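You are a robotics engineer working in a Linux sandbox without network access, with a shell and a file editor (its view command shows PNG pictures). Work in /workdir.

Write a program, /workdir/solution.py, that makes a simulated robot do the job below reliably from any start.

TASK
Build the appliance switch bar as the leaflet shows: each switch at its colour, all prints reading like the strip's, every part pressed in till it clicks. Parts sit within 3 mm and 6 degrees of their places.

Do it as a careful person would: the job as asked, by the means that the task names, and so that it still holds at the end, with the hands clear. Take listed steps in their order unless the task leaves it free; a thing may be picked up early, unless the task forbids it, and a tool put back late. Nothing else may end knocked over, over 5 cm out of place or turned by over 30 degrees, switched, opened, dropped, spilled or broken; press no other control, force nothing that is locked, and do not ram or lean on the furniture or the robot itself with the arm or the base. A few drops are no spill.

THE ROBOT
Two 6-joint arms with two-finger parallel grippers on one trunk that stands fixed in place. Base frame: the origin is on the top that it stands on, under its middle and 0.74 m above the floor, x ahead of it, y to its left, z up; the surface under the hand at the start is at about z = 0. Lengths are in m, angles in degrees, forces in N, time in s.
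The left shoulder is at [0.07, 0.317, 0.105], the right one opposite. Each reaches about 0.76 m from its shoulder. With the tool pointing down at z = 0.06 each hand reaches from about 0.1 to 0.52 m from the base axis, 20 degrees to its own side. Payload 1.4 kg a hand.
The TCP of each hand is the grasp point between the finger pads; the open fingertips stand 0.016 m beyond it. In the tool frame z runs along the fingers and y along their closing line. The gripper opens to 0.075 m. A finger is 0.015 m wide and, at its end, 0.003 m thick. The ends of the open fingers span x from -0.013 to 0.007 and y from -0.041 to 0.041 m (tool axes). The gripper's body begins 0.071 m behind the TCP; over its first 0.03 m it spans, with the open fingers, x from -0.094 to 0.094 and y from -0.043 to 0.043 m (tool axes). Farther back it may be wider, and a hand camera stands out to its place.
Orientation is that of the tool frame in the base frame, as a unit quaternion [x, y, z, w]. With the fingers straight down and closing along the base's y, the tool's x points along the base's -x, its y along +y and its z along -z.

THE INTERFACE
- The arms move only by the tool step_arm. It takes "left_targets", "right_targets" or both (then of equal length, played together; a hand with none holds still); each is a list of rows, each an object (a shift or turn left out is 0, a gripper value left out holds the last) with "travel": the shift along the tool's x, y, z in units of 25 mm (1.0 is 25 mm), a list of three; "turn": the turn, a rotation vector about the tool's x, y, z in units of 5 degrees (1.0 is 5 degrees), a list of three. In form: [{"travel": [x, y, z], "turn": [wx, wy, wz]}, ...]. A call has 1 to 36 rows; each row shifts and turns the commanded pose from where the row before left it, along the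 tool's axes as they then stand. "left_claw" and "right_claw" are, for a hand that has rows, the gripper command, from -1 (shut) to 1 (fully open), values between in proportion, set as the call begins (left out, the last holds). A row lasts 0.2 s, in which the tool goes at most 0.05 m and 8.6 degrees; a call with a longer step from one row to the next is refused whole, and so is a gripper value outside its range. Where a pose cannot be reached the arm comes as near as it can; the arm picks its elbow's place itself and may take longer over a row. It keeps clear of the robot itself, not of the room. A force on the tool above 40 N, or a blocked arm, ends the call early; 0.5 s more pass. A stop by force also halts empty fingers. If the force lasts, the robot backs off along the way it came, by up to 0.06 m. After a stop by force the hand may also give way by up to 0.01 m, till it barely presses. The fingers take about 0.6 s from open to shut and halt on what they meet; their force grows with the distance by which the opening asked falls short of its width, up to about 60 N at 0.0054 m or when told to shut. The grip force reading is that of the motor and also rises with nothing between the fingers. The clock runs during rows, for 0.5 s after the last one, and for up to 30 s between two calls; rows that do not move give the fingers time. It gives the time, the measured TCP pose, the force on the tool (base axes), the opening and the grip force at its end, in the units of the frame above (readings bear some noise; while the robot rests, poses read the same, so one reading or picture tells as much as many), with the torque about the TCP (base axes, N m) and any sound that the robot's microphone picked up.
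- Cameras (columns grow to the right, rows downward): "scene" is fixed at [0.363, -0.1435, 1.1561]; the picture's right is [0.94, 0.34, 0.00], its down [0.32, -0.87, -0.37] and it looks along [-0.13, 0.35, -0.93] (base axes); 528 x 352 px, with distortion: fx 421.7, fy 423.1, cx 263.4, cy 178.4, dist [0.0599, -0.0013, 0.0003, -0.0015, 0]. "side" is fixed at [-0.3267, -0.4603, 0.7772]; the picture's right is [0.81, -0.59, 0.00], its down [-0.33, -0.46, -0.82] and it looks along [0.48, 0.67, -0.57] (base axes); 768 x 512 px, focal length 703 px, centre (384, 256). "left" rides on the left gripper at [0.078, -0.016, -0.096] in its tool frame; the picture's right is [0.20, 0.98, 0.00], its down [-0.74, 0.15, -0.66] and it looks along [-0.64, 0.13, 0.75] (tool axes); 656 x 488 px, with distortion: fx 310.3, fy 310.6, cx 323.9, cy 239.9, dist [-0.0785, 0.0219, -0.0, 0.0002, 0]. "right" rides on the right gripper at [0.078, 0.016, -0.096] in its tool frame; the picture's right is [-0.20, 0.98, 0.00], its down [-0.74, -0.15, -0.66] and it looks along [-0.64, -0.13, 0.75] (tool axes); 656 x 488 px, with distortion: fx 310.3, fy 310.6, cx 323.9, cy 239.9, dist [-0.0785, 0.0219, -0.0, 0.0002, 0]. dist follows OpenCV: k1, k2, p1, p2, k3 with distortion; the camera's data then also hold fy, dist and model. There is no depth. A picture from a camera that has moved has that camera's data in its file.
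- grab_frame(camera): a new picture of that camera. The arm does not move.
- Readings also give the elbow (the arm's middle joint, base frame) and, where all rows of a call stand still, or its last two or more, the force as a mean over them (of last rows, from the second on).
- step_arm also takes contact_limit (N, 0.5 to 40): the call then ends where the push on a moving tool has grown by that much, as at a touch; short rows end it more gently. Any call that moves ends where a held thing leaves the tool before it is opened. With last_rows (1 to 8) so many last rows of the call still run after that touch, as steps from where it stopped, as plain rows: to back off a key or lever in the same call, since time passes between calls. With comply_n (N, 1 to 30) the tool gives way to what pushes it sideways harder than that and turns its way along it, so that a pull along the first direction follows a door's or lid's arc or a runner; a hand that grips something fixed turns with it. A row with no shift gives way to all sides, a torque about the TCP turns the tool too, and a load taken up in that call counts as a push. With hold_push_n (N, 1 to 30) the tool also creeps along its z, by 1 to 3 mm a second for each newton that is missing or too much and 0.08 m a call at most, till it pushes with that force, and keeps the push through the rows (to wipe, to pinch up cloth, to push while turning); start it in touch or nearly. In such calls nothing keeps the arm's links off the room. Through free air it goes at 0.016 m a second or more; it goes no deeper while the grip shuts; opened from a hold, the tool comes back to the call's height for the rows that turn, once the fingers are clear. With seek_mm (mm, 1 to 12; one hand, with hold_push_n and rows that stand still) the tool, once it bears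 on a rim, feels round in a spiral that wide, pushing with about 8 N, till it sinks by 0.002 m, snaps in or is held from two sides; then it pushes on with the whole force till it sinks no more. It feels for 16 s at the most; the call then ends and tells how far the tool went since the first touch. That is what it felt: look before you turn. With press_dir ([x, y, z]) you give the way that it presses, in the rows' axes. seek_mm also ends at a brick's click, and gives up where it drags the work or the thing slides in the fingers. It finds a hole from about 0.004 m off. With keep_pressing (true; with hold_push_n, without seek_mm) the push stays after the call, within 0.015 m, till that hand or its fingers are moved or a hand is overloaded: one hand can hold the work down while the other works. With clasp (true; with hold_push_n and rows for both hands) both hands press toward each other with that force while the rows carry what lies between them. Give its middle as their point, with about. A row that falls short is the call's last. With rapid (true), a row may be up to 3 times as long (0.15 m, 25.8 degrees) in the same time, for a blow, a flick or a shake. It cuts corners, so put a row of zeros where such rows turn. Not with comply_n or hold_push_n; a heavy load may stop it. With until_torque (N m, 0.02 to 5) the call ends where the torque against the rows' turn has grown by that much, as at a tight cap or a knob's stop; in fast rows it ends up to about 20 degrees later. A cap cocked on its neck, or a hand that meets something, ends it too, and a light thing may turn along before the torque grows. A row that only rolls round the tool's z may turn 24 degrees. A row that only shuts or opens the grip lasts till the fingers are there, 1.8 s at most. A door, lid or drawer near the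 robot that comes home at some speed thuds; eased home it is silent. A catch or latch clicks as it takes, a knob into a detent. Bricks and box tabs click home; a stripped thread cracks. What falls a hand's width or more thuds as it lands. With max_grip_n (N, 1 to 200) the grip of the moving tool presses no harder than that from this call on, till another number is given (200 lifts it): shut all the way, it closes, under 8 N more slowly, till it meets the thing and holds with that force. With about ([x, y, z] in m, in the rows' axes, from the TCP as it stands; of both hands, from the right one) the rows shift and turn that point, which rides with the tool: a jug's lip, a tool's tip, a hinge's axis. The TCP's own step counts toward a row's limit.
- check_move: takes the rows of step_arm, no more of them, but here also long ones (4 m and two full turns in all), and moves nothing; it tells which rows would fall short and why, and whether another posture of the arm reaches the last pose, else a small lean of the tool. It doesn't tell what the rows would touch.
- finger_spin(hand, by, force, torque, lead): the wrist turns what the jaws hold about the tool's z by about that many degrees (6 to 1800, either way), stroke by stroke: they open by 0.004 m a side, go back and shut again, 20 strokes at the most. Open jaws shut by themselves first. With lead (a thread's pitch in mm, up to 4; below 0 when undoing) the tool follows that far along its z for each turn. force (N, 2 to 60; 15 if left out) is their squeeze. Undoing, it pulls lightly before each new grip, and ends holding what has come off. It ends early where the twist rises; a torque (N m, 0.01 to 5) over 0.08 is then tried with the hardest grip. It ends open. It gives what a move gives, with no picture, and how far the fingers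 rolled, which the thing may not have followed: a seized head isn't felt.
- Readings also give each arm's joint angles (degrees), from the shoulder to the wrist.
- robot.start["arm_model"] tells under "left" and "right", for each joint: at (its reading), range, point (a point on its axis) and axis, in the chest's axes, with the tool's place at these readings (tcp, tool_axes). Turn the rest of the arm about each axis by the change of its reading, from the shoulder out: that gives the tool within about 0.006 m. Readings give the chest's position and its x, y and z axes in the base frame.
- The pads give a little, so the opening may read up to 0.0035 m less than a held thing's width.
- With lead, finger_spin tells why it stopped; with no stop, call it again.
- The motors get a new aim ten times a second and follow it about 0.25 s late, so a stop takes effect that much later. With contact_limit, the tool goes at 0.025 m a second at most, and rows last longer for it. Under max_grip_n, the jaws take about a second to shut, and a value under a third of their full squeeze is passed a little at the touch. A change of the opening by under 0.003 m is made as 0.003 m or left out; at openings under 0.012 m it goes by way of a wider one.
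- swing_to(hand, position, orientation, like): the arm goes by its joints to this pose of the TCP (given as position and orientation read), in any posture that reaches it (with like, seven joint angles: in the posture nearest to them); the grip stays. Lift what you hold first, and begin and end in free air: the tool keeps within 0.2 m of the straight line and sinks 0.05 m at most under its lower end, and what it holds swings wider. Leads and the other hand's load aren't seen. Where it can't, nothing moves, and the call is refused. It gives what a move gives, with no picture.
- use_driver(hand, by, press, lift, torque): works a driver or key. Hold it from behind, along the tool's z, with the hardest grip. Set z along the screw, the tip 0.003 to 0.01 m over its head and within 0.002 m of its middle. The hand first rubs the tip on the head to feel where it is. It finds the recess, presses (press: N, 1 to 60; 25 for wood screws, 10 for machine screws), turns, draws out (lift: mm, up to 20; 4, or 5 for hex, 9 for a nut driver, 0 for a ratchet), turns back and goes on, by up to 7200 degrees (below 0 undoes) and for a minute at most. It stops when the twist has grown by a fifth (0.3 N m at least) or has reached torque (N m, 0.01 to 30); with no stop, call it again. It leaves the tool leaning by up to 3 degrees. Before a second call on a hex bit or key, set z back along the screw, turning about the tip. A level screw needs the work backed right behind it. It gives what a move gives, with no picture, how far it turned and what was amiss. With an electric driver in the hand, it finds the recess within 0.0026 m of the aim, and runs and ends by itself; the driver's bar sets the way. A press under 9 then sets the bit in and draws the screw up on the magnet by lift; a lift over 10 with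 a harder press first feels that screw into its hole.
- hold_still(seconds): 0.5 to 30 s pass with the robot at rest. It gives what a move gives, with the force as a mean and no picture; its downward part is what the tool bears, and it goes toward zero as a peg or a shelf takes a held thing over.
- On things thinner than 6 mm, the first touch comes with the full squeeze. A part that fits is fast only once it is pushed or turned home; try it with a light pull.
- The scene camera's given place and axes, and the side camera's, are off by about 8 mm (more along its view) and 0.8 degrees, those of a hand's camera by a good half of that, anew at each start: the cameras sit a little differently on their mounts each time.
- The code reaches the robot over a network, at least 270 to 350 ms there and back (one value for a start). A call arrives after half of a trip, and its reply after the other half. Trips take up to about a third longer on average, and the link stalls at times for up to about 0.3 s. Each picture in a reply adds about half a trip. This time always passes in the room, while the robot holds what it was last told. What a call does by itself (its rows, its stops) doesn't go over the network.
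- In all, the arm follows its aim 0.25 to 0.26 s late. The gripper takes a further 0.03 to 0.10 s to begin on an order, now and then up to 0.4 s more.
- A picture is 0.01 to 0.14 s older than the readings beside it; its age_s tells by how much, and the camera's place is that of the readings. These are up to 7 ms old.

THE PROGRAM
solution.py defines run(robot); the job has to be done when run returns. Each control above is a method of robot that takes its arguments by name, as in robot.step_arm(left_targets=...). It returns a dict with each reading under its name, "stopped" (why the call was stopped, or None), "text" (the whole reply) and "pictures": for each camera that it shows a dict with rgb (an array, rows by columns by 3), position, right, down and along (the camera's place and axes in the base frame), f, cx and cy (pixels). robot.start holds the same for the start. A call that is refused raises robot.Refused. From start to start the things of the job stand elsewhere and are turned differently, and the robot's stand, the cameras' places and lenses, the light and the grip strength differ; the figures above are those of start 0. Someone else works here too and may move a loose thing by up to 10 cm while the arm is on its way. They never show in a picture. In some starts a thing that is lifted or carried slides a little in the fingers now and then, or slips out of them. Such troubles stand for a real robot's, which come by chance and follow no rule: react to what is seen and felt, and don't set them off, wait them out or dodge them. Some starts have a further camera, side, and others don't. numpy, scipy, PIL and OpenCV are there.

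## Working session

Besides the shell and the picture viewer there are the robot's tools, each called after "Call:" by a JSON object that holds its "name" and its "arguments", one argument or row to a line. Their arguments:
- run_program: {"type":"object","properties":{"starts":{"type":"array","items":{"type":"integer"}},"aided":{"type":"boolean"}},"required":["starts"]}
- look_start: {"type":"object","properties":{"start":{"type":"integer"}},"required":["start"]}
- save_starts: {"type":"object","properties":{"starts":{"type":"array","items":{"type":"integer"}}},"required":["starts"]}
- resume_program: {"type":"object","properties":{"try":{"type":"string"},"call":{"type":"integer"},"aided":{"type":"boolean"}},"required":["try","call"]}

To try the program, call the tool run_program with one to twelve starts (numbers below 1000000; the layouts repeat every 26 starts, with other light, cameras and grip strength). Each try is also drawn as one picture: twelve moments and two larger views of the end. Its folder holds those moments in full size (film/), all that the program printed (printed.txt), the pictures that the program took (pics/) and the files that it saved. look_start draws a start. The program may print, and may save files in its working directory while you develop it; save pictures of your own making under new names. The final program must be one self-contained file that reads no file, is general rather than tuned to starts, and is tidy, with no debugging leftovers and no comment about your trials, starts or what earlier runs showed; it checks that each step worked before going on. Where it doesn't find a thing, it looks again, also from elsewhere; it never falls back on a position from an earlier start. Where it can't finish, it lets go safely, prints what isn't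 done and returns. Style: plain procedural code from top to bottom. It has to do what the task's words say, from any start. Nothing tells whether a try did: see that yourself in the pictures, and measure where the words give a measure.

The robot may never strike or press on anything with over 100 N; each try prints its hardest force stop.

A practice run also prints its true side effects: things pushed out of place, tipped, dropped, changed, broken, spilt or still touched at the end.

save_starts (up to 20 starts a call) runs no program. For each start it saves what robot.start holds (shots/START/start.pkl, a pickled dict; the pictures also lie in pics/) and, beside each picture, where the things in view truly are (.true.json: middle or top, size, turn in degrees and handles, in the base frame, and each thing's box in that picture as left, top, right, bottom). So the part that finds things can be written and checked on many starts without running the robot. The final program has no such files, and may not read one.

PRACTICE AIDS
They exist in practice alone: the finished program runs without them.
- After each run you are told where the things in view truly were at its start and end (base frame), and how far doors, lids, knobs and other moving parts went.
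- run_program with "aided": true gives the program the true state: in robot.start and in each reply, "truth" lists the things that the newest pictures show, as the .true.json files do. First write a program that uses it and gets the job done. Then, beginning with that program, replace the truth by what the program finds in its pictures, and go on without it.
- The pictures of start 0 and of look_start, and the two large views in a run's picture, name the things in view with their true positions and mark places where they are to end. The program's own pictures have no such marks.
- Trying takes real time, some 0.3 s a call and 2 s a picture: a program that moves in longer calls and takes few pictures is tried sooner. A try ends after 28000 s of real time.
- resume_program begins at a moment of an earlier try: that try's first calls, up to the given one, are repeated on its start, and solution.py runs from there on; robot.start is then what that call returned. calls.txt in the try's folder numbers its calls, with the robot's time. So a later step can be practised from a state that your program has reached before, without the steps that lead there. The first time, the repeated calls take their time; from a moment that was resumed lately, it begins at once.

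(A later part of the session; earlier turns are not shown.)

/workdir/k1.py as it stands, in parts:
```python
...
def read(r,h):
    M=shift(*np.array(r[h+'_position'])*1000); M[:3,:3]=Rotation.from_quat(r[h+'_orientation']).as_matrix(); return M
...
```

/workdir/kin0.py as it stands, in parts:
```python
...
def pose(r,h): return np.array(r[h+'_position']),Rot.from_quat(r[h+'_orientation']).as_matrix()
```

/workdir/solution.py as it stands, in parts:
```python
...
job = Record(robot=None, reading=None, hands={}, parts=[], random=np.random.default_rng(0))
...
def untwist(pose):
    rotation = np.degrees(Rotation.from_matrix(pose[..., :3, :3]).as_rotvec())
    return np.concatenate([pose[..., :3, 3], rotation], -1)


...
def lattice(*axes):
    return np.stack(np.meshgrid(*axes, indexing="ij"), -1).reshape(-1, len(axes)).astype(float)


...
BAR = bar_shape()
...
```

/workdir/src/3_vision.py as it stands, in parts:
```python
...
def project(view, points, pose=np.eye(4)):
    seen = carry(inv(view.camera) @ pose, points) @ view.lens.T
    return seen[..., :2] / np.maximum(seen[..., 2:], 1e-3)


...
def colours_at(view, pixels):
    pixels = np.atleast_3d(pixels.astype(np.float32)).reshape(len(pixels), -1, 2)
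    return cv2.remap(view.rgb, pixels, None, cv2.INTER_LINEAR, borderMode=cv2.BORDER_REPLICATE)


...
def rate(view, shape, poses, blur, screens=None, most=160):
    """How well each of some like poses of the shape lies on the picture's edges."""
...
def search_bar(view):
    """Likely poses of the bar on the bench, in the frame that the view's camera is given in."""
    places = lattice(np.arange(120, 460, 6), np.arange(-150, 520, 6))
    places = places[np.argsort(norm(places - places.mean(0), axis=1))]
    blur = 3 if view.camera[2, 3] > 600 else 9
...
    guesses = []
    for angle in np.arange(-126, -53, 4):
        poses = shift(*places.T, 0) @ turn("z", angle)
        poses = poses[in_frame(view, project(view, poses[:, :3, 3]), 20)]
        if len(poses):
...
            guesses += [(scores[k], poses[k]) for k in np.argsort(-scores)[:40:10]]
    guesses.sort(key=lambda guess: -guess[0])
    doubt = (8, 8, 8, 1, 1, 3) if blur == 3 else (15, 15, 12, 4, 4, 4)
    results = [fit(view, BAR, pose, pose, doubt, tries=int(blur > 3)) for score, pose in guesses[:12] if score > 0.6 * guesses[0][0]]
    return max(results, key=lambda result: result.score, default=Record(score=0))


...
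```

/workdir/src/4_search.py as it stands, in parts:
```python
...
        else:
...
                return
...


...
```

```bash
    eye = (inv(part.pose) @ view.camera)[:3, 3]
    scale = (view.lens[0, 0] / norm(eye)) ** 2
    face = lattice(np.arange(-7.5, 8), np.arange(-12.5, 13), [FLANGE + 1.5])
    sides = np.r_[lattice([-9.6, 9.6], np.arange(-12.5, 13), [FLANGE + 1.7]), lattice(np.arange(-7.5, 8), [-14.3, 14.3], [FLANGE + 1.7])]
    facing = np.r_[np.full(len(face), eye[2] - FLANGE), 2 * np.where(np.abs(sides[:, 0]) > 9, np.sign(sides[:, 0]) * eye[0],
                                                                     np.sign(sides[:, 1]) * eye[1])] / norm(eye)
    points = np.r_[face, sides]
    pixels = project(view, points, part.pose)
    shown = (facing > 0.25) & in_frame(view, pixels, 2) & ~hidden(SHAPES["module"].planes, points, eye, 0.6)
    shown &= ~hidden(screens, carry(part.pose, points), view.camera[:3, 3], 1)
    area = facing[shown].sum() * scale
    if area > max(25, 0.7 * part.colour_seen):
        part.kind, part.colour_seen = commonest_hue(colours_at(view, pixels[shown]), 0.35), area
    if shown[:len(face)].mean() > 0.9 and facing[0] > 0.5 and scale > 1.8:
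        top = FLANGE + (0.25 if part.kind == "fuse" else 3)
        patch = lattice(np.arange(-7.5, 7.6, 0.5), np.arange(-12.5, 12.6, 0.5), [top])
        grey = colours_at(view, project(view, patch, part.pose)).mean(2).reshape(31, 51)
        ink = np.abs(grey - np.median(grey))[np.r_[2:9, 22:29]].mean(0)
        upper, lower = np.sort(ink[30:])[-6:].mean(), np.sort(ink[:21])[-6:].mean()
        if max(upper, lower) > 1.6 * min(upper, lower):
            part.pose, part.print_seen = part.pose @ turn("z", 0 if upper > lower else 180), True


def screens_for(view, part=None):
    others = [carry(other.pose, SHAPES[other.kind].solids) for other in job.parts if other is not part]
    return faces([*view.screens, *BAR.solids, *FURNITURE, *(solid for solids in others for solid in solids)])


def is_bench(colours):
    """The bench is a pale green."""
    red, green, blue = np.moveaxis(np.log(colours + 6), -1, 0)
    greenness = green - (red + blue) / 2
    return (greenness > 0.075) & (greenness < 0.5) & (red - green < 0.04)


def looks_right(view, kind, pose, screens):
    """Whether the place that the part would cover has the part's colour rather than the bench's."""
    points = SHAPES[kind].points * 0.7
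    points = points[in_frame(view, project(view, points, pose), 2) & ~hidden(screens, carry(pose, points), view.camera[:3, 3])]
    if len(points) < 10:
        return False
    colours = colours_at(view, project(view, points, pose))[:, 0]
    dark = np.median(colours.mean(1)) / np.median(view.rgb[::8, ::8].max(2)[:30])
    return is_bench(colours).mean() < 0.3 and (dark < 0.62 if kind == "grommet" else dark > 0.3 or kind in ("grid", "plate"))


def refit(view, part, leeway=(2.5, 2.5, 1, 1, 1, 4)):
    """Looks for the part close to where it was. Gives True, False, or None if that place is out of sight."""
    shape, screens = SHAPES[part.kind], screens_for(view, part)
    whole = (~hidden(shape.planes, shape.points, (inv(part.pose) @ view.camera)[:3, 3])).sum()
    if len(visible_edges(view, shape, part.pose, screens)[0]) < whole * (0.3 if part.kind in ("grid", "plate") else 0.65):
        return None
    result = fit(view, shape, part.pose, shift(*part.pose[:3, 3]), np.hypot(leeway, view.doubt), screens, 0.68, 2)
    if result.score < 0.52 or not looks_right(view, part.kind, result.pose, screens):
        return False
    part.pose, part.score = result.pose, result.score
    if part.kind in MODULES:
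        read_module(view, part, screens)
    return True


def new_part(kind, pose, score):
    return Record(kind=kind, pose=pose, score=score, fitted=False, colour_seen=0, print_seen=False, failures=0)


def identify(view, place):
    """The module or grommet that lies about this place, or None."""
    screens = screens_for(view)
    offsets = lattice(np.arange(-18, 19, 3), np.arange(-18, 19, 3))
    offsets = offsets[np.argsort(norm(offsets, axis=1))] + place
    blur = 3 if norm(view.camera[:3, 3] - (*place, 0)) > 230 else 5
    guesses = []
    for kind, rests in (("module", MODULE_RESTS), ("grommet", GROMMET_RESTS)):
        for rest in rests:
            lying = abs(rest[2, 2]) < 0.9
            middle = shift(*-carry(rest, (0, 0, -5 * (kind == "module")))[:2], 0) @ rest
            found = []
            for angle in range(0, 360 if lying else 180 if kind == "module" else 1, 10):
                poses = shift(*offsets.T, 0) @ turn("z", angle) @ middle
                scores = rate(view, SHAPES[kind], poses, blur, most=70)
                found.append((scores.max(), poses[scores.argmax()]))
            found.sort(key=lambda guess: -guess[0])
            guesses += [(kind, pose) for _, pose in found[:5 if rest is ON_SIDE else 2]]
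    best = None
    for kind, pose in guesses:
        result = align(view, SHAPES[kind], pose, shift(*pose[:3, 3]), np.hypot((4, 4, 1, 1, 1, 8), view.doubt), screens)
        if result.score > (0.55 if best is None else best.score) and result.count > 30 and looks_right(view, kind, result.pose, screens):
            best = new_part(kind, result.pose, result.score)
    if best is not None and best.kind == "module":
        read_module(view, best, screens)
    return best


def in_plain_sight(view, points):
    rays = view.camera[:3, 3] - points
    return (in_frame(view, project(view, points), 22) & (norm(rays, axis=1) < 400) & (rays[:, 2] > 0.55 * norm(rays, axis=1))
            & ~hidden(faces(view.screens), points, view.camera[:3, 3], 7))


def notice(view):
    """Brings the list of loose parts up to date with what this view shows."""
    for part in [part for part in job.parts if not part.fitted and part is not view.hand.held]:
        if in_plain_sight(view, part.pose[None, :3, 3])[0] and refit(view, part) is False and part.kind not in ("grid", "plate"):
            job.parts = [other for other in job.parts if other is not part]
    pixels = lattice(np.arange(3, view.size[0], 4), np.arange(3, view.size[1], 4))
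    pixels = pixels[~is_bench(colours_at(view, pixels)[:, 0])]
    rays = np.c_[pixels, np.ones(len(pixels))] @ (view.camera[:3, :3] @ inv(view.lens)).T
    eye = view.camera[:3, 3]
    rays = rays[rays[:, 2] < -0.5 * norm(rays, axis=1)]
    points = eye + rays * (12 - eye[2]) / rays[:, 2:]
    points = points[(points[:, :2] > BENCH[::2]).all(1) & (points[:, :2] < BENCH[1::2]).all(1) & (norm(points - eye, axis=1) < 420)]
    known = faces([*view.screens, *surroundings(view.hand)])
    on_bench = eye + (points - eye) * (eye[2] - 1) / (eye[2] - 12)
    points = points[~hidden(known, on_bench, eye, 3)]
    for _ in range(8):
        if len(points) < 8:
            break
        areas = (4 * norm(points - eye, axis=1) / view.lens[0, 0]) ** 2
        near = norm(points[::3, None] - points, axis=2) < 20
        if (near @ areas).max() < 130:
            break
        place = points[near[(near @ areas).argmax()]].mean(0)
        part = identify(view, place[:2])
        if part is not None and all(norm(part.pose[:3, 3] - other.pose[:3, 3]) > 18 for other in job.parts):
            job.parts.append(part)
            points = points[~hidden(faces(carry(part.pose, SHAPES[part.kind].hull)), points, eye, 4)]
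        points = points[norm(points - place, axis=1) > 22]
E
cat > 4_search.py <<'E'


# ---------------------------------------------------------------- looking round

def park(hand, swing):
    """Folds the arm where it is, then swings it aside."""
    anchor(hand)
    folded = np.where([1, 0, 0, 0, 0, 0], hand.aim, FOLDED)
    follow(hand, [np.r_[folded[:5], hand.aim[5]], np.r_[swing, folded[1:]]])


def make_room_for(hand):
    other = job.hands["right" if hand.name == "left" else "left"]
    aside = np.r_[75 if other.name == "left" else 0, FOLDED[1:]]
    if np.abs(other.q - aside).max() > 5:
        travel(other, aside)


def viewpoints(hand, target, ranges, margin=20):
    """Clear postures from which the hand's camera sees a point, the nearest first."""
    angle, tilt, reach = lattice(np.arange(0, 360, 15), (-25, -12, 0, 12, 25), ranges).T
    sight = np.outer(reach, (-0.33, 0.05 * hand.side, 0.94)) + hand.mount[:3, 3]
    q = joints_for(hand, shift(*target) @ turn("z", angle) @ turn("y", tilt) @ DOWN @ shift(*-sight.T))
    q = q[slack(q) > 1]
    if len(q):
        planes = faces(surroundings(hand))
        q = q[clearance(hand, q, planes, 75, load_points(hand)) > margin]
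        eyes = (tool_at(hand, q) @ hand.mount)[:, :3, 3]
        q = q[[not hidden(planes, [np.add(target, (0, 0, 20))], eye)[0] for eye in eyes]]
    return q[np.argsort(norm((q - hand.q) * EFFORT, axis=1))]


def find_bar():
    """Finds the bar roughly, and with that where the arms stand in its frame."""
    hand = job.hands["left"]
    for swing in (None, -10, -45, 25):
        if swing is None:
            view = make_view(job.robot.grab_frame(camera="scene")["pictures"]["scene"])
        else:
            follow(hand, [np.array([swing, -25, 115, 85, 0, 0.0])])
            view = make_view(job.robot.grab_frame(camera="left")["pictures"]["left"], hand.read @ hand.mount)
        result = search_bar(view)
        if result.score > 0.5:
            level = shift(*result.pose[:2, 3], 0) @ turn("z", np.degrees(np.arctan2(result.pose[1, 0], result.pose[0, 0])))
            for each in job.hands.values():
                each.stand, each.errors, each.doubt = inv(level) @ each.foot, 0 * ERROR_SIZES, np.diag(ERROR_SIZES ** 2)
                # The tool itself is nearly where it is read, whatever the joints' offsets.
                q = np.array([0, 15, 100, 65, 0, 0.0])
                learn(each, q, tool_at(each, q), np.diag(np.square([14, 14, 5, 30, 30, 30])))
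            if calibrate_arm(hand):
                return
    raise Trouble("the bar was not found")


def calibrate_arm(hand):
    """Looks at the bar from unlike postures."""
    make_room_for(hand)
    nearest = np.clip(hand.stand[0, 3], -70, 100)
    tried, sights = [], 0
    for _ in range(8):
        q = viewpoints(hand, (nearest + (job.random.uniform(-50, 50) if sights else 0), 0, 40), (190, 230), 25 if sights else 45)
        if len(q):
            novelty = np.min([norm(q - old, axis=1) for old in tried], 0) if tried else -norm(q[:, 4:], axis=1)
            tried.append(q[np.argmax(np.minimum(novelty, 70) - 0.2 * norm(q - hand.q, axis=1))])
            travel(hand, tried[-1])
            sights += look(hand).placed
            hand.calibrated = sights >= 2
        if sights == 4:
            break
    return hand.calibrated


def explore(found, around=None):
    """Looks over the bench, or the part of it round a place, till found() holds."""
    cells = lattice(np.arange(BENCH[0] + 20, BENCH[1] - 20, 30), np.arange(BENCH[2] + 50, BENCH[3] - 10, 30), [20])
    if around is not None:
        cells = cells[norm(cells[:, :2] - around[:2], axis=1) < 130]
    for hand in job.hands.values():
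        cells = cells[distance(faces([*BAR.solids, *arm_solids(hand, hand.q)[:5]]), cells) > 8]
    for hand, reach in zip(job.hands.values(), (570, 520)):
        for _ in range(20):
            mine = norm(cells[:, :2] - hand.stand[:2, 3], axis=1) < reach
            if found() or not mine.any():
                break
            if not hand.calibrated and not calibrate_arm(hand):
                break
            make_room_for(hand)
            first = np.argmin(np.where(mine, norm(cells - tool_at(hand, hand.q)[:3, 3], axis=1), np.inf))
            target = cells[mine & (norm(cells - cells[first], axis=1) < 150)].mean(0)
            choices = viewpoints(hand, target, (240, 280))[:60]
            if not len(choices):
                choices = viewpoints(hand, cells[first], (180, 240, 300))[:60]
            if len(choices):
                gripper = gripper_solids(hand.width)
                gains = [in_plain_sight(Record(camera=tool @ hand.mount, lens=hand.lens, size=hand.size, screens=carry(tool, gripper)), cells).sum()
                         for tool in tool_at(hand, choices)]
                travel(hand, choices[np.argmax(gains / (150 + norm((choices - hand.q) * EFFORT, axis=1)))])
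                view = look(hand)
                notice(view)
                seen = in_plain_sight(view, cells) & ~hidden(faces([*BAR.solids, *FURNITURE]), cells, view.camera[:3, 3])
            else:
                seen = np.zeros(len(cells), bool)
            cells = cells[~seen & ((np.arange(len(cells)) != first) | (seen.sum() > 3))]
    return found()


def get_ready(robot):
    job.robot, job.reading = robot, robot.start
    for name in ("left", "right"):
        set_up_hand(name)
    take_reading(robot.start)
    for hand in job.hands.values():
        view = make_view(robot.start["pictures"][hand.name])
        hand.lens, hand.size = view.lens, view.size
        known = calibrate_mount(hand, view)
        park(hand, 75 if hand.name == "left" else 0)
        if not known:
            calibrate_mount(hand, make_view(robot.grab_frame(camera=hand.name)["pictures"][hand.name]))
    find_bar()
    job.parts += [new_part("grid", shift(-155, 135, 12.5), 0), new_part("plate", shift(155, 135, 12), 0)]
E
cd ..; cat > t1.py <<'E'
import pickle,time,glob
exec(''.join(open(f).read() for f in sorted(glob.glob('src/[1-4]*.py'))))
np.set_printoptions(suppress=True,linewidth=200,precision=2)
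from m9 import barT
import m4
for s in range(26):
    d=pickle.load(open(f'shots/{s}/start.pkl','rb')); job.reading=d
    for n in ('left','right'): set_up_hand(n)
    take_reading(d); o=[]
    for k,h in enumerate(job.hands.values()):
        t=time.time(); ok=calibrate_mount(h,make_view(d['pictures'][h.name])); M=m4.FM[5+2*s+k].copy(); M[:3,3]*=1000
        o.append((ok,untwist(M@h.mount)[:3].round(1).tolist()))
    t=time.time(); r=search_bar(make_view(d['pictures']['scene'])); B=barT(s); B[:3,3]*=1000
    print(s,o,round(r.score,2),untwist(inv(B)@r.pose),round(time.time()-t,1))
E
export OMP_NUM_THREADS=1; python3 t1.py
```

```text
0 [(np.True_, [0.0, -0.0, 0.0]), (np.True_, [0.0, 0.0, 0.0])] 0.72 [-6.01  7.77 -9.16 -0.89  0.36 -0.82] 0.8
1 [(np.True_, [0.0, 0.0, -0.3]), (np.True_, [-0.2, -0.0, -0.4])] 0.71 [ -8.17 -13.3  -10.2    0.69   0.23  -0.4 ] 0.8
2 [(np.True_, [0.0, 0.1, -0.2]), (np.True_, [-0.1, 0.0, -0.2])] 0.81 [-11.8    1.85   4.83  -0.95   0.46  -0.23] 0.8
3 [(np.True_, [0.2, -0.0, -0.0]), (np.True_, [-0.0, 0.0, 0.0])] 0.68 [-14.7   -5.67  -3.78   0.19   0.46  -0.31] 0.8
4 [(np.True_, [0.0, -0.1, -0.1]), (np.True_, [-0.1, 0.0, -0.2])] 0.79 [-11.03 -18.04 -10.73  -1.51   0.08   0.09] 0.8
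5 [(np.True_, [-0.1, 0.1, 0.0]), (np.True_, [0.0, 0.0, 0.0])] 0.79 [-0.06 -5.06  3.4  -0.97  0.13 -0.96] 0.8
6 [(np.True_, [0.1, -0.1, -0.2]), (np.True_, [-0.0, -0.0, -0.2])] 0.65 [  3.25 -11.27  11.39   0.4    0.18  -0.97] 0.8
7 [(np.True_, [-0.1, -0.1, -0.2]), (np.True_, [0.1, -0.1, -0.2])] 0.5 [-4.08  1.15 -5.68 -0.27  0.3  -0.26] 0.8
8 [(np.True_, [-0.2, -0.1, -0.1]), (np.True_, [0.0, 0.1, -0.2])] 0.77 [-19.61   9.79   6.11   0.72   0.22  -1.18] 0.8
9 [(np.True_, [-0.2, -0.1, -0.1]), (np.True_, [-0.1, -0.0, -0.2])] 0.76 [ 1.18 11.54  2.93 -1.11  0.22  0.35] 0.8
10 [(np.True_, [-0.1, 0.0, -0.2]), (np.True_, [-0.3, 0.0, -0.2])] 0.56 [-32.71  -7.76  -1.4   -0.18   0.46   1.46] 0.8
11 [(np.True_, [0.1, 0.1, -0.0]), (np.True_, [-0.1, 0.1, -0.0])] 0.73 [-9.24  1.3   1.03  0.57  0.39  0.34] 0.8
12 [(np.True_, [-0.5, -0.0, -0.1]), (np.True_, [0.0, -0.1, -0.2])] 0.48 [ 18.63  -7.41 -15.87  -0.48  -0.11  -0.65] 0.8
13 [(np.True_, [0.0, -0.0, 0.0]), (np.True_, [-0.0, 0.1, -0.0])] 0.76 [16.57 -0.09 -9.04  0.17 -0.32 -0.07] 0.8
14 [(np.True_, [0.0, -0.0, -0.3]), (np.True_, [-0.1, -0.1, -0.4])] 0.78 [ 8.21 17.52 -8.03  0.74 -0.41 -0.39] 0.8
15 [(np.True_, [-0.2, 0.0, -0.2]), (np.True_, [-0.2, 0.1, -0.2])] 0.62 [ 12.21  -0.71 -13.67  -0.11  -0.45  -0.11] 0.8
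16 [(np.True_, [-0.2, 0.1, 0.1]), (np.True_, [-0.2, -0.0, -0.0])] 0.55 [125.93 143.74  -5.45   0.5    0.18  -0.79] 0.8
17 [(np.True_, [0.1, 0.1, -0.2]), (np.True_, [0.1, 0.0, -0.2])] 0.74 [ 8.63 -2.11  4.89 -1.16 -0.09  0.01] 0.8
18 [(np.True_, [0.1, -0.0, -0.2]), (np.True_, [-0.0, 0.0, -0.2])] 0.62 [  4.45 -10.02 -12.11  -0.9    0.41   0.07] 0.8
19 [(np.True_, [-0.1, 0.1, 0.0]), (np.True_, [-0.3, -0.0, -0.0])] 0.52 [ -1.76 -13.3    3.06  -0.12   0.52   1.73] 0.8
20 [(np.True_, [0.1, 0.1, -0.0]), (np.True_, [0.3, 0.1, 0.0])] 0.7 [20.16 31.   -3.26 -0.03 -0.19 -1.07] 0.7
21 [(np.True_, [-0.1, -0.1, -0.2]), (np.True_, [0.2, -0.1, -0.2])] 0.46 [144.7  146.29  -1.67  -0.24   0.31  -1.32] 0.8
22 [(np.True_, [-0.1, -0.0, -0.2]), (np.True_, [-0.0, 0.0, -0.2])] 0.7 [-16.31  -4.19  -5.2    0.03   0.27  -0.1 ] 0.8
23 [(np.True_, [0.1, -0.0, -0.0]), (np.True_, [-0.1, -0.0, 0.0])] 0.66 [-12.29  10.45  10.31   0.26   0.36  -1.18] 0.8
24 [(np.True_, [0.0, -0.0, 0.0]), (np.True_, [0.2, -0.0, 0.0])] 0.73 [-0.84 -4.2  -5.71 -0.94  0.62 -0.08] 0.8
25 [(np.True_, [0.2, -0.1, -0.2]), (np.True_, [-0.0, 0.0, -0.2])] 0.49 [-1.62 12.96  4.43  0.21 -0.    0.18] 0.8
```

```bash
cd /workdir; ls src; python3 - <<'E'
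s=open('src/3_vision.py').read()
s=s.replace("""    guesses = []
    for angle in np.arange(-126, -53, 4):""","""    board = np.r_[lattice((-150, -138, 138, 150), (-30, 0, 30), [18]), lattice(np.arange(-120, 121, 40), [45], [18])]
    guesses = []
    for angle in np.arange(-126, -53, 4):""")
s=s.replace("""            scores = rate(view, BAR, poses, blur)
""","""            red, green, _ = np.moveaxis(colours_at(view, project(view, board, poses)), -1, 0)
            scores = rate(view, BAR, poses, blur) * (red > 1.13 * green).mean(1)
""")
s=s.replace("""    places = places[np.argsort(norm(places - places.mean(0), axis=1))]
    blur""","""    places = places[np.argsort(norm(places - places.mean(0), axis=1))]
    blur""")
s=s.replace("for _, pose in guesses[:12]]","for score, pose in guesses[:12] if score > 0.6 * guesses[0][0]]")
open('src/3_vision.py','w').write(s)
s=open('src/4_search.py').read()
s=s.replace("if result.score > 0.5:","if result.score > 0.4:")
open('src/4_search.py','w').write(s)
E
cat > dev.py <<'E'


# ==== development hooks (not part of the final program)
import pickle as _pk, time as _tm, traceback as _tb, copy as _cp, atexit as _ax
np.set_printoptions(suppress=True, linewidth=200, precision=1)
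_LOG = []; _TXT = open('dev.txt', 'w'); _N = [0]
def dbg(*a):
    print('[%d %.0fs v%d]' % (_N[0], job.reading['time'] if job.reading else 0, len(_LOG) - 1), *a, file=_TXT, flush=True)
class _Spy:
    def __init__(s, r): s._r = r; s.start = r.start; s.Refused = r.Refused
    def __getattr__(s, k):
        def f(**kw):
            _N[0] += 1; r = getattr(s._r, k)(**kw)
            if k == 'grab_frame': s.pic = r['pictures'][kw['camera']]
            else:
                known = ('time', 'left_', 'right_', 'chest', 'left joints', 'right joints')
                extra = [l for l in r['text'].split('\n') if l and not l.startswith(known)]
                if extra or r['stopped']: dbg('  REPLY', k, r['stopped'], '|', extra, [x for x in r if not x.startswith(known) and x not in ('text', 'stopped', 'pictures')])
            return r
        return f
_look = look
def look(hand):
    v = _look(hand); p = dict(job.robot.pic); p['rgb'] = cv2.imencode('.png', p['rgb'])[1]
    _LOG.append(dict(pic=p, tool=v.tool, camera=v.camera, placed=v.placed, doubt=v.doubt, screens=v.screens, hand=_cp.copy(hand), hands={k: _cp.copy(h) for k, h in job.hands.items()},
                     parts=[_cp.copy(x) for x in job.parts], held=[x is hand.held for x in job.parts], call=_N[0], bias=v.bias))
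    dbg('look', hand.name, 'at', v.tool[:3, 3], 'q', hand.q.round(), 'placed' if v.placed else 'doubt %s' % v.doubt, 'bias', untwist(v.bias))
    return v
def _parts():
    for p in job.parts: dbg('   part', p.kind, p.pose[:3, 3], 'z', p.pose[:3, 2], 'y', p.pose[:3, 1], 'score %.2f' % p.score, 'col %d' % p.colour_seen, p.print_seen, 'FITTED' if p.fitted else '')
_run = run
def run(robot):
    t = _tm.time()
    try: _run(_Spy(robot))
    except Exception:
        dbg(_tb.format_exc()); print(_tb.format_exc()[-500:])
    finally:
        _parts(); dbg('real time %.0f cpu %.0f' % (_tm.time() - t, _tm.process_time())); _pk.dump(_LOG, open('views.pkl', 'wb'))
E
cat > x1.py <<'E'
def run(robot):
    get_ready(robot)
    dbg(job.hands['left'].errors, job.hands['left'].stand[:3,3])
    explore(lambda: len(job.parts)>=12)
    dbg(job.hands['left'].errors)
    print(len(job.parts), sorted(p.kind for p in job.parts))
E
cat src/[1-4]*.py x1.py dev.py > solution.py
```

```text
1_geometry.py
2_arm.py
3_vision.py
4_search.py
```

Call:
{"name": "run_program", "arguments": {
  "starts": [1,5]
}}

```text
start 1: the program ran to its end; ended at 57 s after 25 calls; force stops 0; side effects: none; picture: runs/011_start1/film.png
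truly, at the start (base frame, m): cable grommet middle [0.262, 0.1, 0.008], turned -168.0 degrees; cable grommet middle [0.325, 0.075, 0.008], turned -125.0 degrees; grid frame middle [0.42, 0.465, 0.017], turned -90.0 degrees; red oven switch module middle [0.29, -0.001, 0.012], turned 60.0 degrees; blue fridge switch module middle [0.143, 0.67, 0.012], turned -72.0 degrees; green washer switch module middle [0.252, 0.576, 0.012], turned -7.0 degrees; yellow hood switch module middle [0.449, 0.665, 0.012], turned -102.0 degrees; fuse module middle [0.163, 0.379, 0.012], turned 7.0 degrees; fuse module middle [0.208, 0.509, 0.012], turned 174.0 degrees; fuse module middle [0.106, 0.042, 0.012], turned 71.0 degrees; fuse module middle [0.263, 0.642, 0.012], turned -89.0 degrees; clip-on face plate middle [0.42, 0.155, 0.017], turned -90.0 degrees; red tap valve middle [0.415, -0.25, 0.035], turned -90.0 degrees; cross handle middle [0.33, -0.265, 0.007], turned -100.0 degrees; blue tap valve middle [0.415, -0.18, 0.035], turned -90.0 degrees; spout bush middle [0.33, -0.175, 0.011], turned -90.0 degrees
truly, at the end (base frame, m): cable grommet middle [0.262, 0.1, 0.008], turned -168.0 degrees; cable grommet middle [0.325, 0.075, 0.008], turned -125.0 degrees; grid frame middle [0.42, 0.465, 0.017], turned -90.0 degrees; red oven switch module middle [0.29, -0.001, 0.012], turned 60.0 degrees; blue fridge switch module middle [0.143, 0.67, 0.012], turned -72.0 degrees; green washer switch module middle [0.252, 0.576, 0.012], turned -7.0 degrees; yellow hood switch module middle [0.449, 0.665, 0.012], turned -102.0 degrees; fuse module middle [0.163, 0.379, 0.012], turned 7.0 degrees; fuse module middle [0.208, 0.509, 0.012], turned 174.0 degrees; fuse module middle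 [0.106, 0.042, 0.012], turned 71.0 degrees; fuse module middle [0.263, 0.642, 0.012], turned -89.0 degrees; clip-on face plate middle [0.42, 0.155, 0.017], turned -90.0 degrees; pillar base ring middle [0.245, -0.275, 0.004], turned -90.0 degrees; cross handle middle [0.33, -0.265, 0.007], turned -100.0 degrees; blue index button middle [0.245, -0.2, 0.008], turned -90.0 degrees; spout bush middle [0.33, -0.175, 0.011], turned -90.0 degrees
12 ['fuse', 'fuse', 'grid', 'grommet', 'grommet', 'module', 'module', 'module', 'module', 'module', 'module', 'plate']

start 5: the program ran to its end; ended at 38 s after 17 calls; force stops 0; side effects: none; picture: runs/011_start5/film.png
truly, at the start (base frame, m): cable grommet middle [0.147, 0.09, 0.008], turned -5.0 degrees; cable grommet middle [0.09, -0.164, 0.008], turned -85.0 degrees; grid frame middle [0.42, 0.265, 0.017], turned -90.0 degrees; red oven switch module middle [0.103, 0.022, 0.012], turned -117.0 degrees; blue fridge switch module middle [0.211, 0.454, 0.012], turned 26.0 degrees; green washer switch module middle [0.126, 0.206, 0.012], turned 88.0 degrees; yellow hood switch module middle [0.262, 0.336, 0.012], turned -68.0 degrees; fuse module middle [0.359, 0.142, 0.012], turned -170.0 degrees; fuse module middle [0.333, 0.39, 0.012], turned 63.0 degrees; fuse module middle [0.426, -0.288, 0.012], turned 74.0 degrees; fuse module middle [0.21, 0.193, 0.012], turned -10.0 degrees; clip-on face plate middle [0.42, -0.045, 0.017], turned -90.0 degrees; blue tap valve middle [0.415, -0.38, 0.035], turned -90.0 degrees; spout bush middle [0.33, -0.375, 0.011], turned -90.0 degrees; valve shroud middle [0.255, -0.325, 0.017], turned -90.0 degrees; red tap valve middle [0.415, -0.45, 0.035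], turned -90.0 degrees
truly, at the end (base frame, m): cable grommet middle [0.147, 0.09, 0.008], turned -5.0 degrees; cable grommet middle [0.09, -0.164, 0.008], turned -85.0 degrees; grid frame middle [0.42, 0.265, 0.017], turned -90.0 degrees; red oven switch module middle [0.103, 0.022, 0.012], turned -117.0 degrees; blue fridge switch module middle [0.211, 0.454, 0.012], turned 26.0 degrees; green washer switch module middle [0.126, 0.206, 0.012], turned 88.0 degrees; yellow hood switch module middle [0.262, 0.336, 0.012], turned -68.0 degrees; fuse module middle [0.359, 0.142, 0.012], turned -170.0 degrees; fuse module middle [0.333, 0.39, 0.012], turned 63.0 degrees; fuse module middle [0.426, -0.288, 0.012], turned 74.0 degrees; fuse module middle [0.21, 0.193, 0.012], turned -10.0 degrees; clip-on face plate middle [0.42, -0.045, 0.017], turned -90.0 degrees; valve shroud middle [0.255, -0.325, 0.017], turned -90.0 degrees; spout bush middle [0.33, -0.375, 0.011], turned -90.0 degrees; blue index button middle [0.245, -0.4, 0.008], turned -90.0 degrees; blue tap valve middle [0.415, -0.38, 0.035], turned -90.0 degrees
^^^^^^^^^^^^
  File "solution.py", line 979, in run
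    explore(lambda: len(job.parts)>=12)
    ~~~~~~~^^^^^^^^^^^^^^^^^^^^^^^^^^^^
  File "solution.py", line 952, in explore
    travel(hand, choices[np.argmax(gains / (150 + norm((choices - hand.q) * EFFORT, axis=1)))])
    ~~~~~~^^^^^^^^^^^^^^^^^^^^^^^^^^^^^^^^^^^^^^^^^^^^^^^^^^^^^^^^^^^^^^^^^^^^^^^^^^^^^^^^^^^^^
  File "solution.py", line 513, in travel
    raise Trouble("no clear way for the arm")
<run_path>.Trouble: no clear way for the arm
```

```bash
cd /workdir; ls; ls src runs; wc -l src/*.py dev.py x1.py; cat src/1_geometry.py
```

```text
a1.py
a2.py
a3.py
a4.py
a5.py
cal.pkl
chk.py
dev.py
dv.py
e1.py
e2.py
e3.py
e4.py
e5.py
e6.py
ef.py
fing.pkl
k1.py
kin0.py
m1.py
m10.py
m11.py
m2.py
m3.py
m4.py
m4.txt
m5.py
m6.py
m7.py
m8.py
m9.py
modfit.pkl
mont.py
pics
runs
seed.py
shots
solution.py
src
start0
t1.py
tr.py
v
x1.py
runs:
003_start0
004_start0
005_start0
006_start1
006_start2
006_start20
006_start24
007_start1
007_start2
007_start3
008_start1
008_start3
009_start1
010_start1
010_start3
011_start1
011_start5

src:
1_geometry.py
2_arm.py
3_vision.py
4_search.py
  220 src/1_geometry.py
  293 src/2_arm.py
  342 src/3_vision.py
  120 src/4_search.py
   37 dev.py
    6 x1.py
 1018 total
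"""Builds the appliance switch bar: grommets, grid frame, switches, fuses, face plate.

Lengths are in mm, angles in degrees, and a pose is a 4 x 4 matrix. Everything is planned in
the frame of the bar, which is found in the pictures: the origin lies on the bench under the
box's middle, x runs along the bar the way the strip reads, y is the strip's "up", z is up.
Parts are found by fitting their edges to the hand cameras' pictures. Each sight of the bar
also improves a model of how far the arm truly is from its readings.
"""
from types import SimpleNamespace as Record

import cv2
import numpy as np
from numpy.linalg import inv, norm
from scipy.spatial.transform import Rotation

job = Record(robot=None, reading=None, hands={}, parts=[], random=np.random.default_rng(0))


class Trouble(Exception):
    """A step did not work out; the caller looks again and makes a new plan."""


# ---------------------------------------------------------------- poses and solids

def turn(axis, degrees):
    angle = np.radians(np.asarray(degrees, float))
    k = "xyz".index(axis)
    i, j = (k + 1) % 3, (k + 2) % 3
    pose = np.zeros(angle.shape + (4, 4))
    pose[..., k, k] = pose[..., 3, 3] = 1
    pose[..., i, i] = pose[..., j, j] = np.cos(angle)
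    pose[..., j, i], pose[..., i, j] = np.sin(angle), -np.sin(angle)
    return pose


def shift(x, y, z):
    offset = np.stack(np.broadcast_arrays(x, y, z), -1)
    pose = np.tile(np.eye(4), offset.shape[:-1] + (1, 1))
    pose[..., :3, 3] = offset
    return pose


def twist(six):
    """The pose for a shift and a rotation vector."""
    six = np.asarray(six, float)
    pose = shift(six[..., 0], six[..., 1], six[..., 2])
    pose[..., :3, :3] = Rotation.from_rotvec(np.radians(six[..., 3:])).as_matrix()
    return pose


def untwist(pose):
    rotation = np.degrees(Rotation.from_matrix(pose[..., :3, :3]).as_rotvec())
    return np.concatenate([pose[..., :3, 3], rotation], -1)


def carry(pose, points):
    return np.asarray(points, float) @ np.swapaxes(pose[..., :3, :3], -1, -2) + (
        pose[:3, 3] if pose.ndim == 2 else pose[..., None, :3, 3])


def raised(pose, height):
    return shift(0, 0, height) @ pose


def lattice(*axes):
    return np.stack(np.meshgrid(*axes, indexing="ij"), -1).reshape(-1, len(axes)).astype(float)


def rectangle(x0, x1, y0, y1, z):
    return np.array([(x0, y0, z), (x1, y0, z), (x1, y1, z), (x0, y1, z)], float)


def circle(x, y, z, radius, sides=16):
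    angle = np.arange(sides) * 2 * np.pi / sides
    radius = radius / np.cos(np.pi / sides)
    return np.c_[x + radius * np.cos(angle), y + radius * np.sin(angle), np.full(sides, z)]


def taper(low, high):
    """A solid is its eight corners; this one spans two level rectangles."""
    return np.r_[rectangle(*low), rectangle(*high)]


def block(x0, x1, y0, y1, z0, z1):
    return taper((x0, x1, y0, y1, z0), (x0, x1, y0, y1, z1))


def drum(radius, z0, z1, slabs=6):
    a, b = radius * np.cos(np.pi / 2 / slabs), radius * np.sin(np.pi / 2 / slabs)
    return list(carry(turn("z", np.arange(slabs) * 180 / slabs), block(-a, a, -b, b, z0, z1)))


def outline(corners):
    return list(zip(corners, np.roll(corners, -1, 0)))


def wires(solid):
    return outline(solid[:4]) + outline(solid[4:]) + list(zip(solid[:4], solid[4:]))


def spread_along(edges, spacing):
    """Points along edges, and the edges' directions at them."""
    points, directions = [], []
    for a, b in np.array(edges, float):
        count = max(1, round(norm(b - a) / spacing))
        points += [a + (b - a) * (k + 0.5) / count for k in range(count)]
        directions += [(b - a) / norm(b - a)] * count
    return np.array(points), np.array(directions)


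def faces(solids):
    """The solids' bounding planes, as 6 x solids x 4; inside is below zero."""
    quads = np.asarray(solids)[:, [(0, 1, 2, 3), (4, 5, 6, 7), (0, 1, 5, 4), (1, 2, 6, 5), (2, 3, 7, 6), (3, 0, 4, 7)]]
    normals = np.cross(quads[:, :, 2] - quads[:, :, 0], quads[:, :, 3] - quads[:, :, 1])
    middles = quads.mean(2)
    outward = np.sign((normals * (middles - middles.mean(1, keepdims=True))).sum(2, keepdims=True))
    normals *= outward / norm(normals, axis=2, keepdims=True)
    return np.concatenate([normals, -(normals * middles).sum(2, keepdims=True)], 2).swapaxes(0, 1)


def heights(planes, points):
    return (planes[..., :3] @ np.transpose(points) + planes[..., 3:]).astype(np.float32)


def distance(planes, points):
    return heights(planes, points).max(0).min(0)


def hidden(planes, points, eye, grown=-0.15):
    """Which points the solids, grown by so much, hide from the eye."""
    here, there = heights(planes, points) - grown, heights(planes, [eye]) - grown
    with np.errstate(divide="ignore", invalid="ignore"):
        crossing = here / (here - there)
    return (np.where(here > 0, crossing, 0).max(0) < np.where(there > 0, crossing, 1).min(0)).any(0)


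# ---------------------------------------------------------------- the parts and the bench

def make_shape(solids, edges, spacing, hull=None):
    points, directions = spread_along(edges, spacing)
    hull = solids if hull is None else hull
    skin = np.r_[np.concatenate(hull), spread_along(sum(map(wires, hull), []), 6 * spacing)[0]]
    return Record(solids=np.array(solids), planes=faces(solids), points=points, directions=directions,
                  hull=np.array(hull), skin=skin)


SLOTS = (np.arange(8) - 3.5) * 26
BOX_TOP, FLOOR = 47.9, 21.8
GRID_THICK, PLATE_THICK = 8.5, 9.0
FLANGE, BODY = 10.3, 22.2
CAP, STEM = 8.0, 7.0


def bar_shape():
    board, box = block(-159.9, 159.9, -54.9, 54.9, 0, 18), block(-127.9, 127.9, -25.8, 25.8, 18, BOX_TOP)
    solids = [board, block(-109, 109, -23.2, 23.2, 18, FLOOR),
              block(-127.9, 127.9, -25.8, -23.2, 18, BOX_TOP), block(-127.9, 127.9, 23.2, 25.8, 18, BOX_TOP),
              block(-127.9, -109, -25.8, 25.8, 18, BOX_TOP), block(109, 127.9, -25.8, 25.8, 18, BOX_TOP)]
    edges = wires(board) + wires(box) + outline(rectangle(-109, 109, -23.2, 23.2, BOX_TOP))
    edges += outline(rectangle(-110.2, 110.2, -52.1, -31.8, 18))
    for x in SLOTS[::2]:
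        edges += outline(rectangle(x - 11.1, x + 11.1, -40, -33.3, 18))
    for x in (-60, 60):
        edges += outline(circle(x, 0, FLOOR, 10))
    return make_shape(solids, edges, 4)


def frame_shape(length, width, thick, windows, holes=()):
    """A flat frame, its origin in the middle of its underside."""
    whole = block(-length, length, -width, width, 0, thick)
    side = windows[0][3]
    ribs = np.r_[-length, np.ravel([window[:2] for window in windows]), length].reshape(-1, 2)
    solids = [block(-length, length, -width, -side, 0, thick), block(-length, length, side, width, 0, thick)]
    solids += [block(a, b, -width, width, 0, thick) for a, b in ribs]
    edges = wires(whole) + sum((outline(rectangle(*window, thick)) for window in windows), [])
    edges += sum((outline(circle(x, y, thick, 2.7, 8)) for x, y in holes), [])
    return make_shape(solids, edges, 3.5, [whole] if holes else None)


def module_shape(face):
    """Its origin lies under the flange, z points out of the face and y is the print's "up"."""
    flange, body = block(-12.4, 12.4, -19, 19, 0, FLANGE), block(-10.2, 10.2, -16.45, 16.45, -BODY, 0)
    rocker = block(-9.65, 9.65, -14.4, 14.4, FLANGE, FLANGE + 3)
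    edges = wires(flange) + wires(body)[:4] + wires(body)[8:]
    if face == "rocker":
        return make_shape([flange, body, rocker], edges + wires(rocker)[4:], 2)
    if face == "label":
        edges += outline(rectangle(-8.7, 8.7, -14.6, 14.6, FLANGE + 0.25))
    return make_shape([flange, body], edges, 2, [flange, body, rocker])


def grommet_shape():
    """Its origin lies under the cap."""
    edges = outline(circle(0, 0, CAP, 13, 32)) + outline(circle(0, 0, 0, 13, 32)) + outline(circle(0, 0, -STEM, 9.5, 24))
    return make_shape(drum(13, 0, CAP) + drum(9.5, -STEM, 0), edges, 2.5, drum(13, 0, CAP, 4) + drum(9.5, -STEM, 0, 2))


BAR = bar_shape()
SHAPES = dict.fromkeys(("red", "yellow", "green", "blue"), module_shape("rocker"))
SHAPES.update(
    fuse=module_shape("label"), module=module_shape(None), grommet=grommet_shape(),
    grid=frame_shape(129, 27, GRID_THICK, [(x - 10.9, x + 10.9, -17, 17) for x in SLOTS], [(-117, 0), (117, -12), (117, 12)]),
    plate=frame_shape(134, 29, PLATE_THICK, [(-104.5, 104.5, -19.6, 19.6)]))
MODULES = ("red", "yellow", "green", "blue", "fuse", "module")

# The ways a part can rest on the bench.
UPRIGHT = shift(0, 0, BODY)
ON_SIDE = shift(0, 0, 12.35) @ turn("y", 84.4)
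MODULE_RESTS = [ON_SIDE, UPRIGHT, shift(0, 0, 18.9) @ turn("x", 83.5), shift(0, 0, FLANGE + 2) @ turn("y", 180)]
GROMMET_RESTS = [shift(0, 0, STEM)]

# What stands round the bar: the rack, three leaflet stands and the neighbouring job's place.
RACK = [block(-275, 275, 125, 145, 0, 6)] + [block(x - 9, x + 9, 99, 171, 0, 12) for x in (-260, -50, 50, 260)]
FURNITURE = [
    taper((-480, -48, 192, 385, 0), (-480, -48, 345, 360, 275)),
    taper((396, 830, 192, 385, 0), (396, 830, 345, 360, 275)),
    taper((-44, 387, 372, 390, 0), (-44, 387, 228, 245, 276)), block(-44, 387, 193, 390, 0, 6),
    *[taper((x - 8, x + 8, 198, 380, 0), (x - 8, x + 8, 258, 270, 215)) for x in (47, 298)],
    block(455, 900, -170, 200, 0, 80), block(690, 900, -170, 200, 0, 280)]
BENCH = (-490, 450, -330, 190)
```

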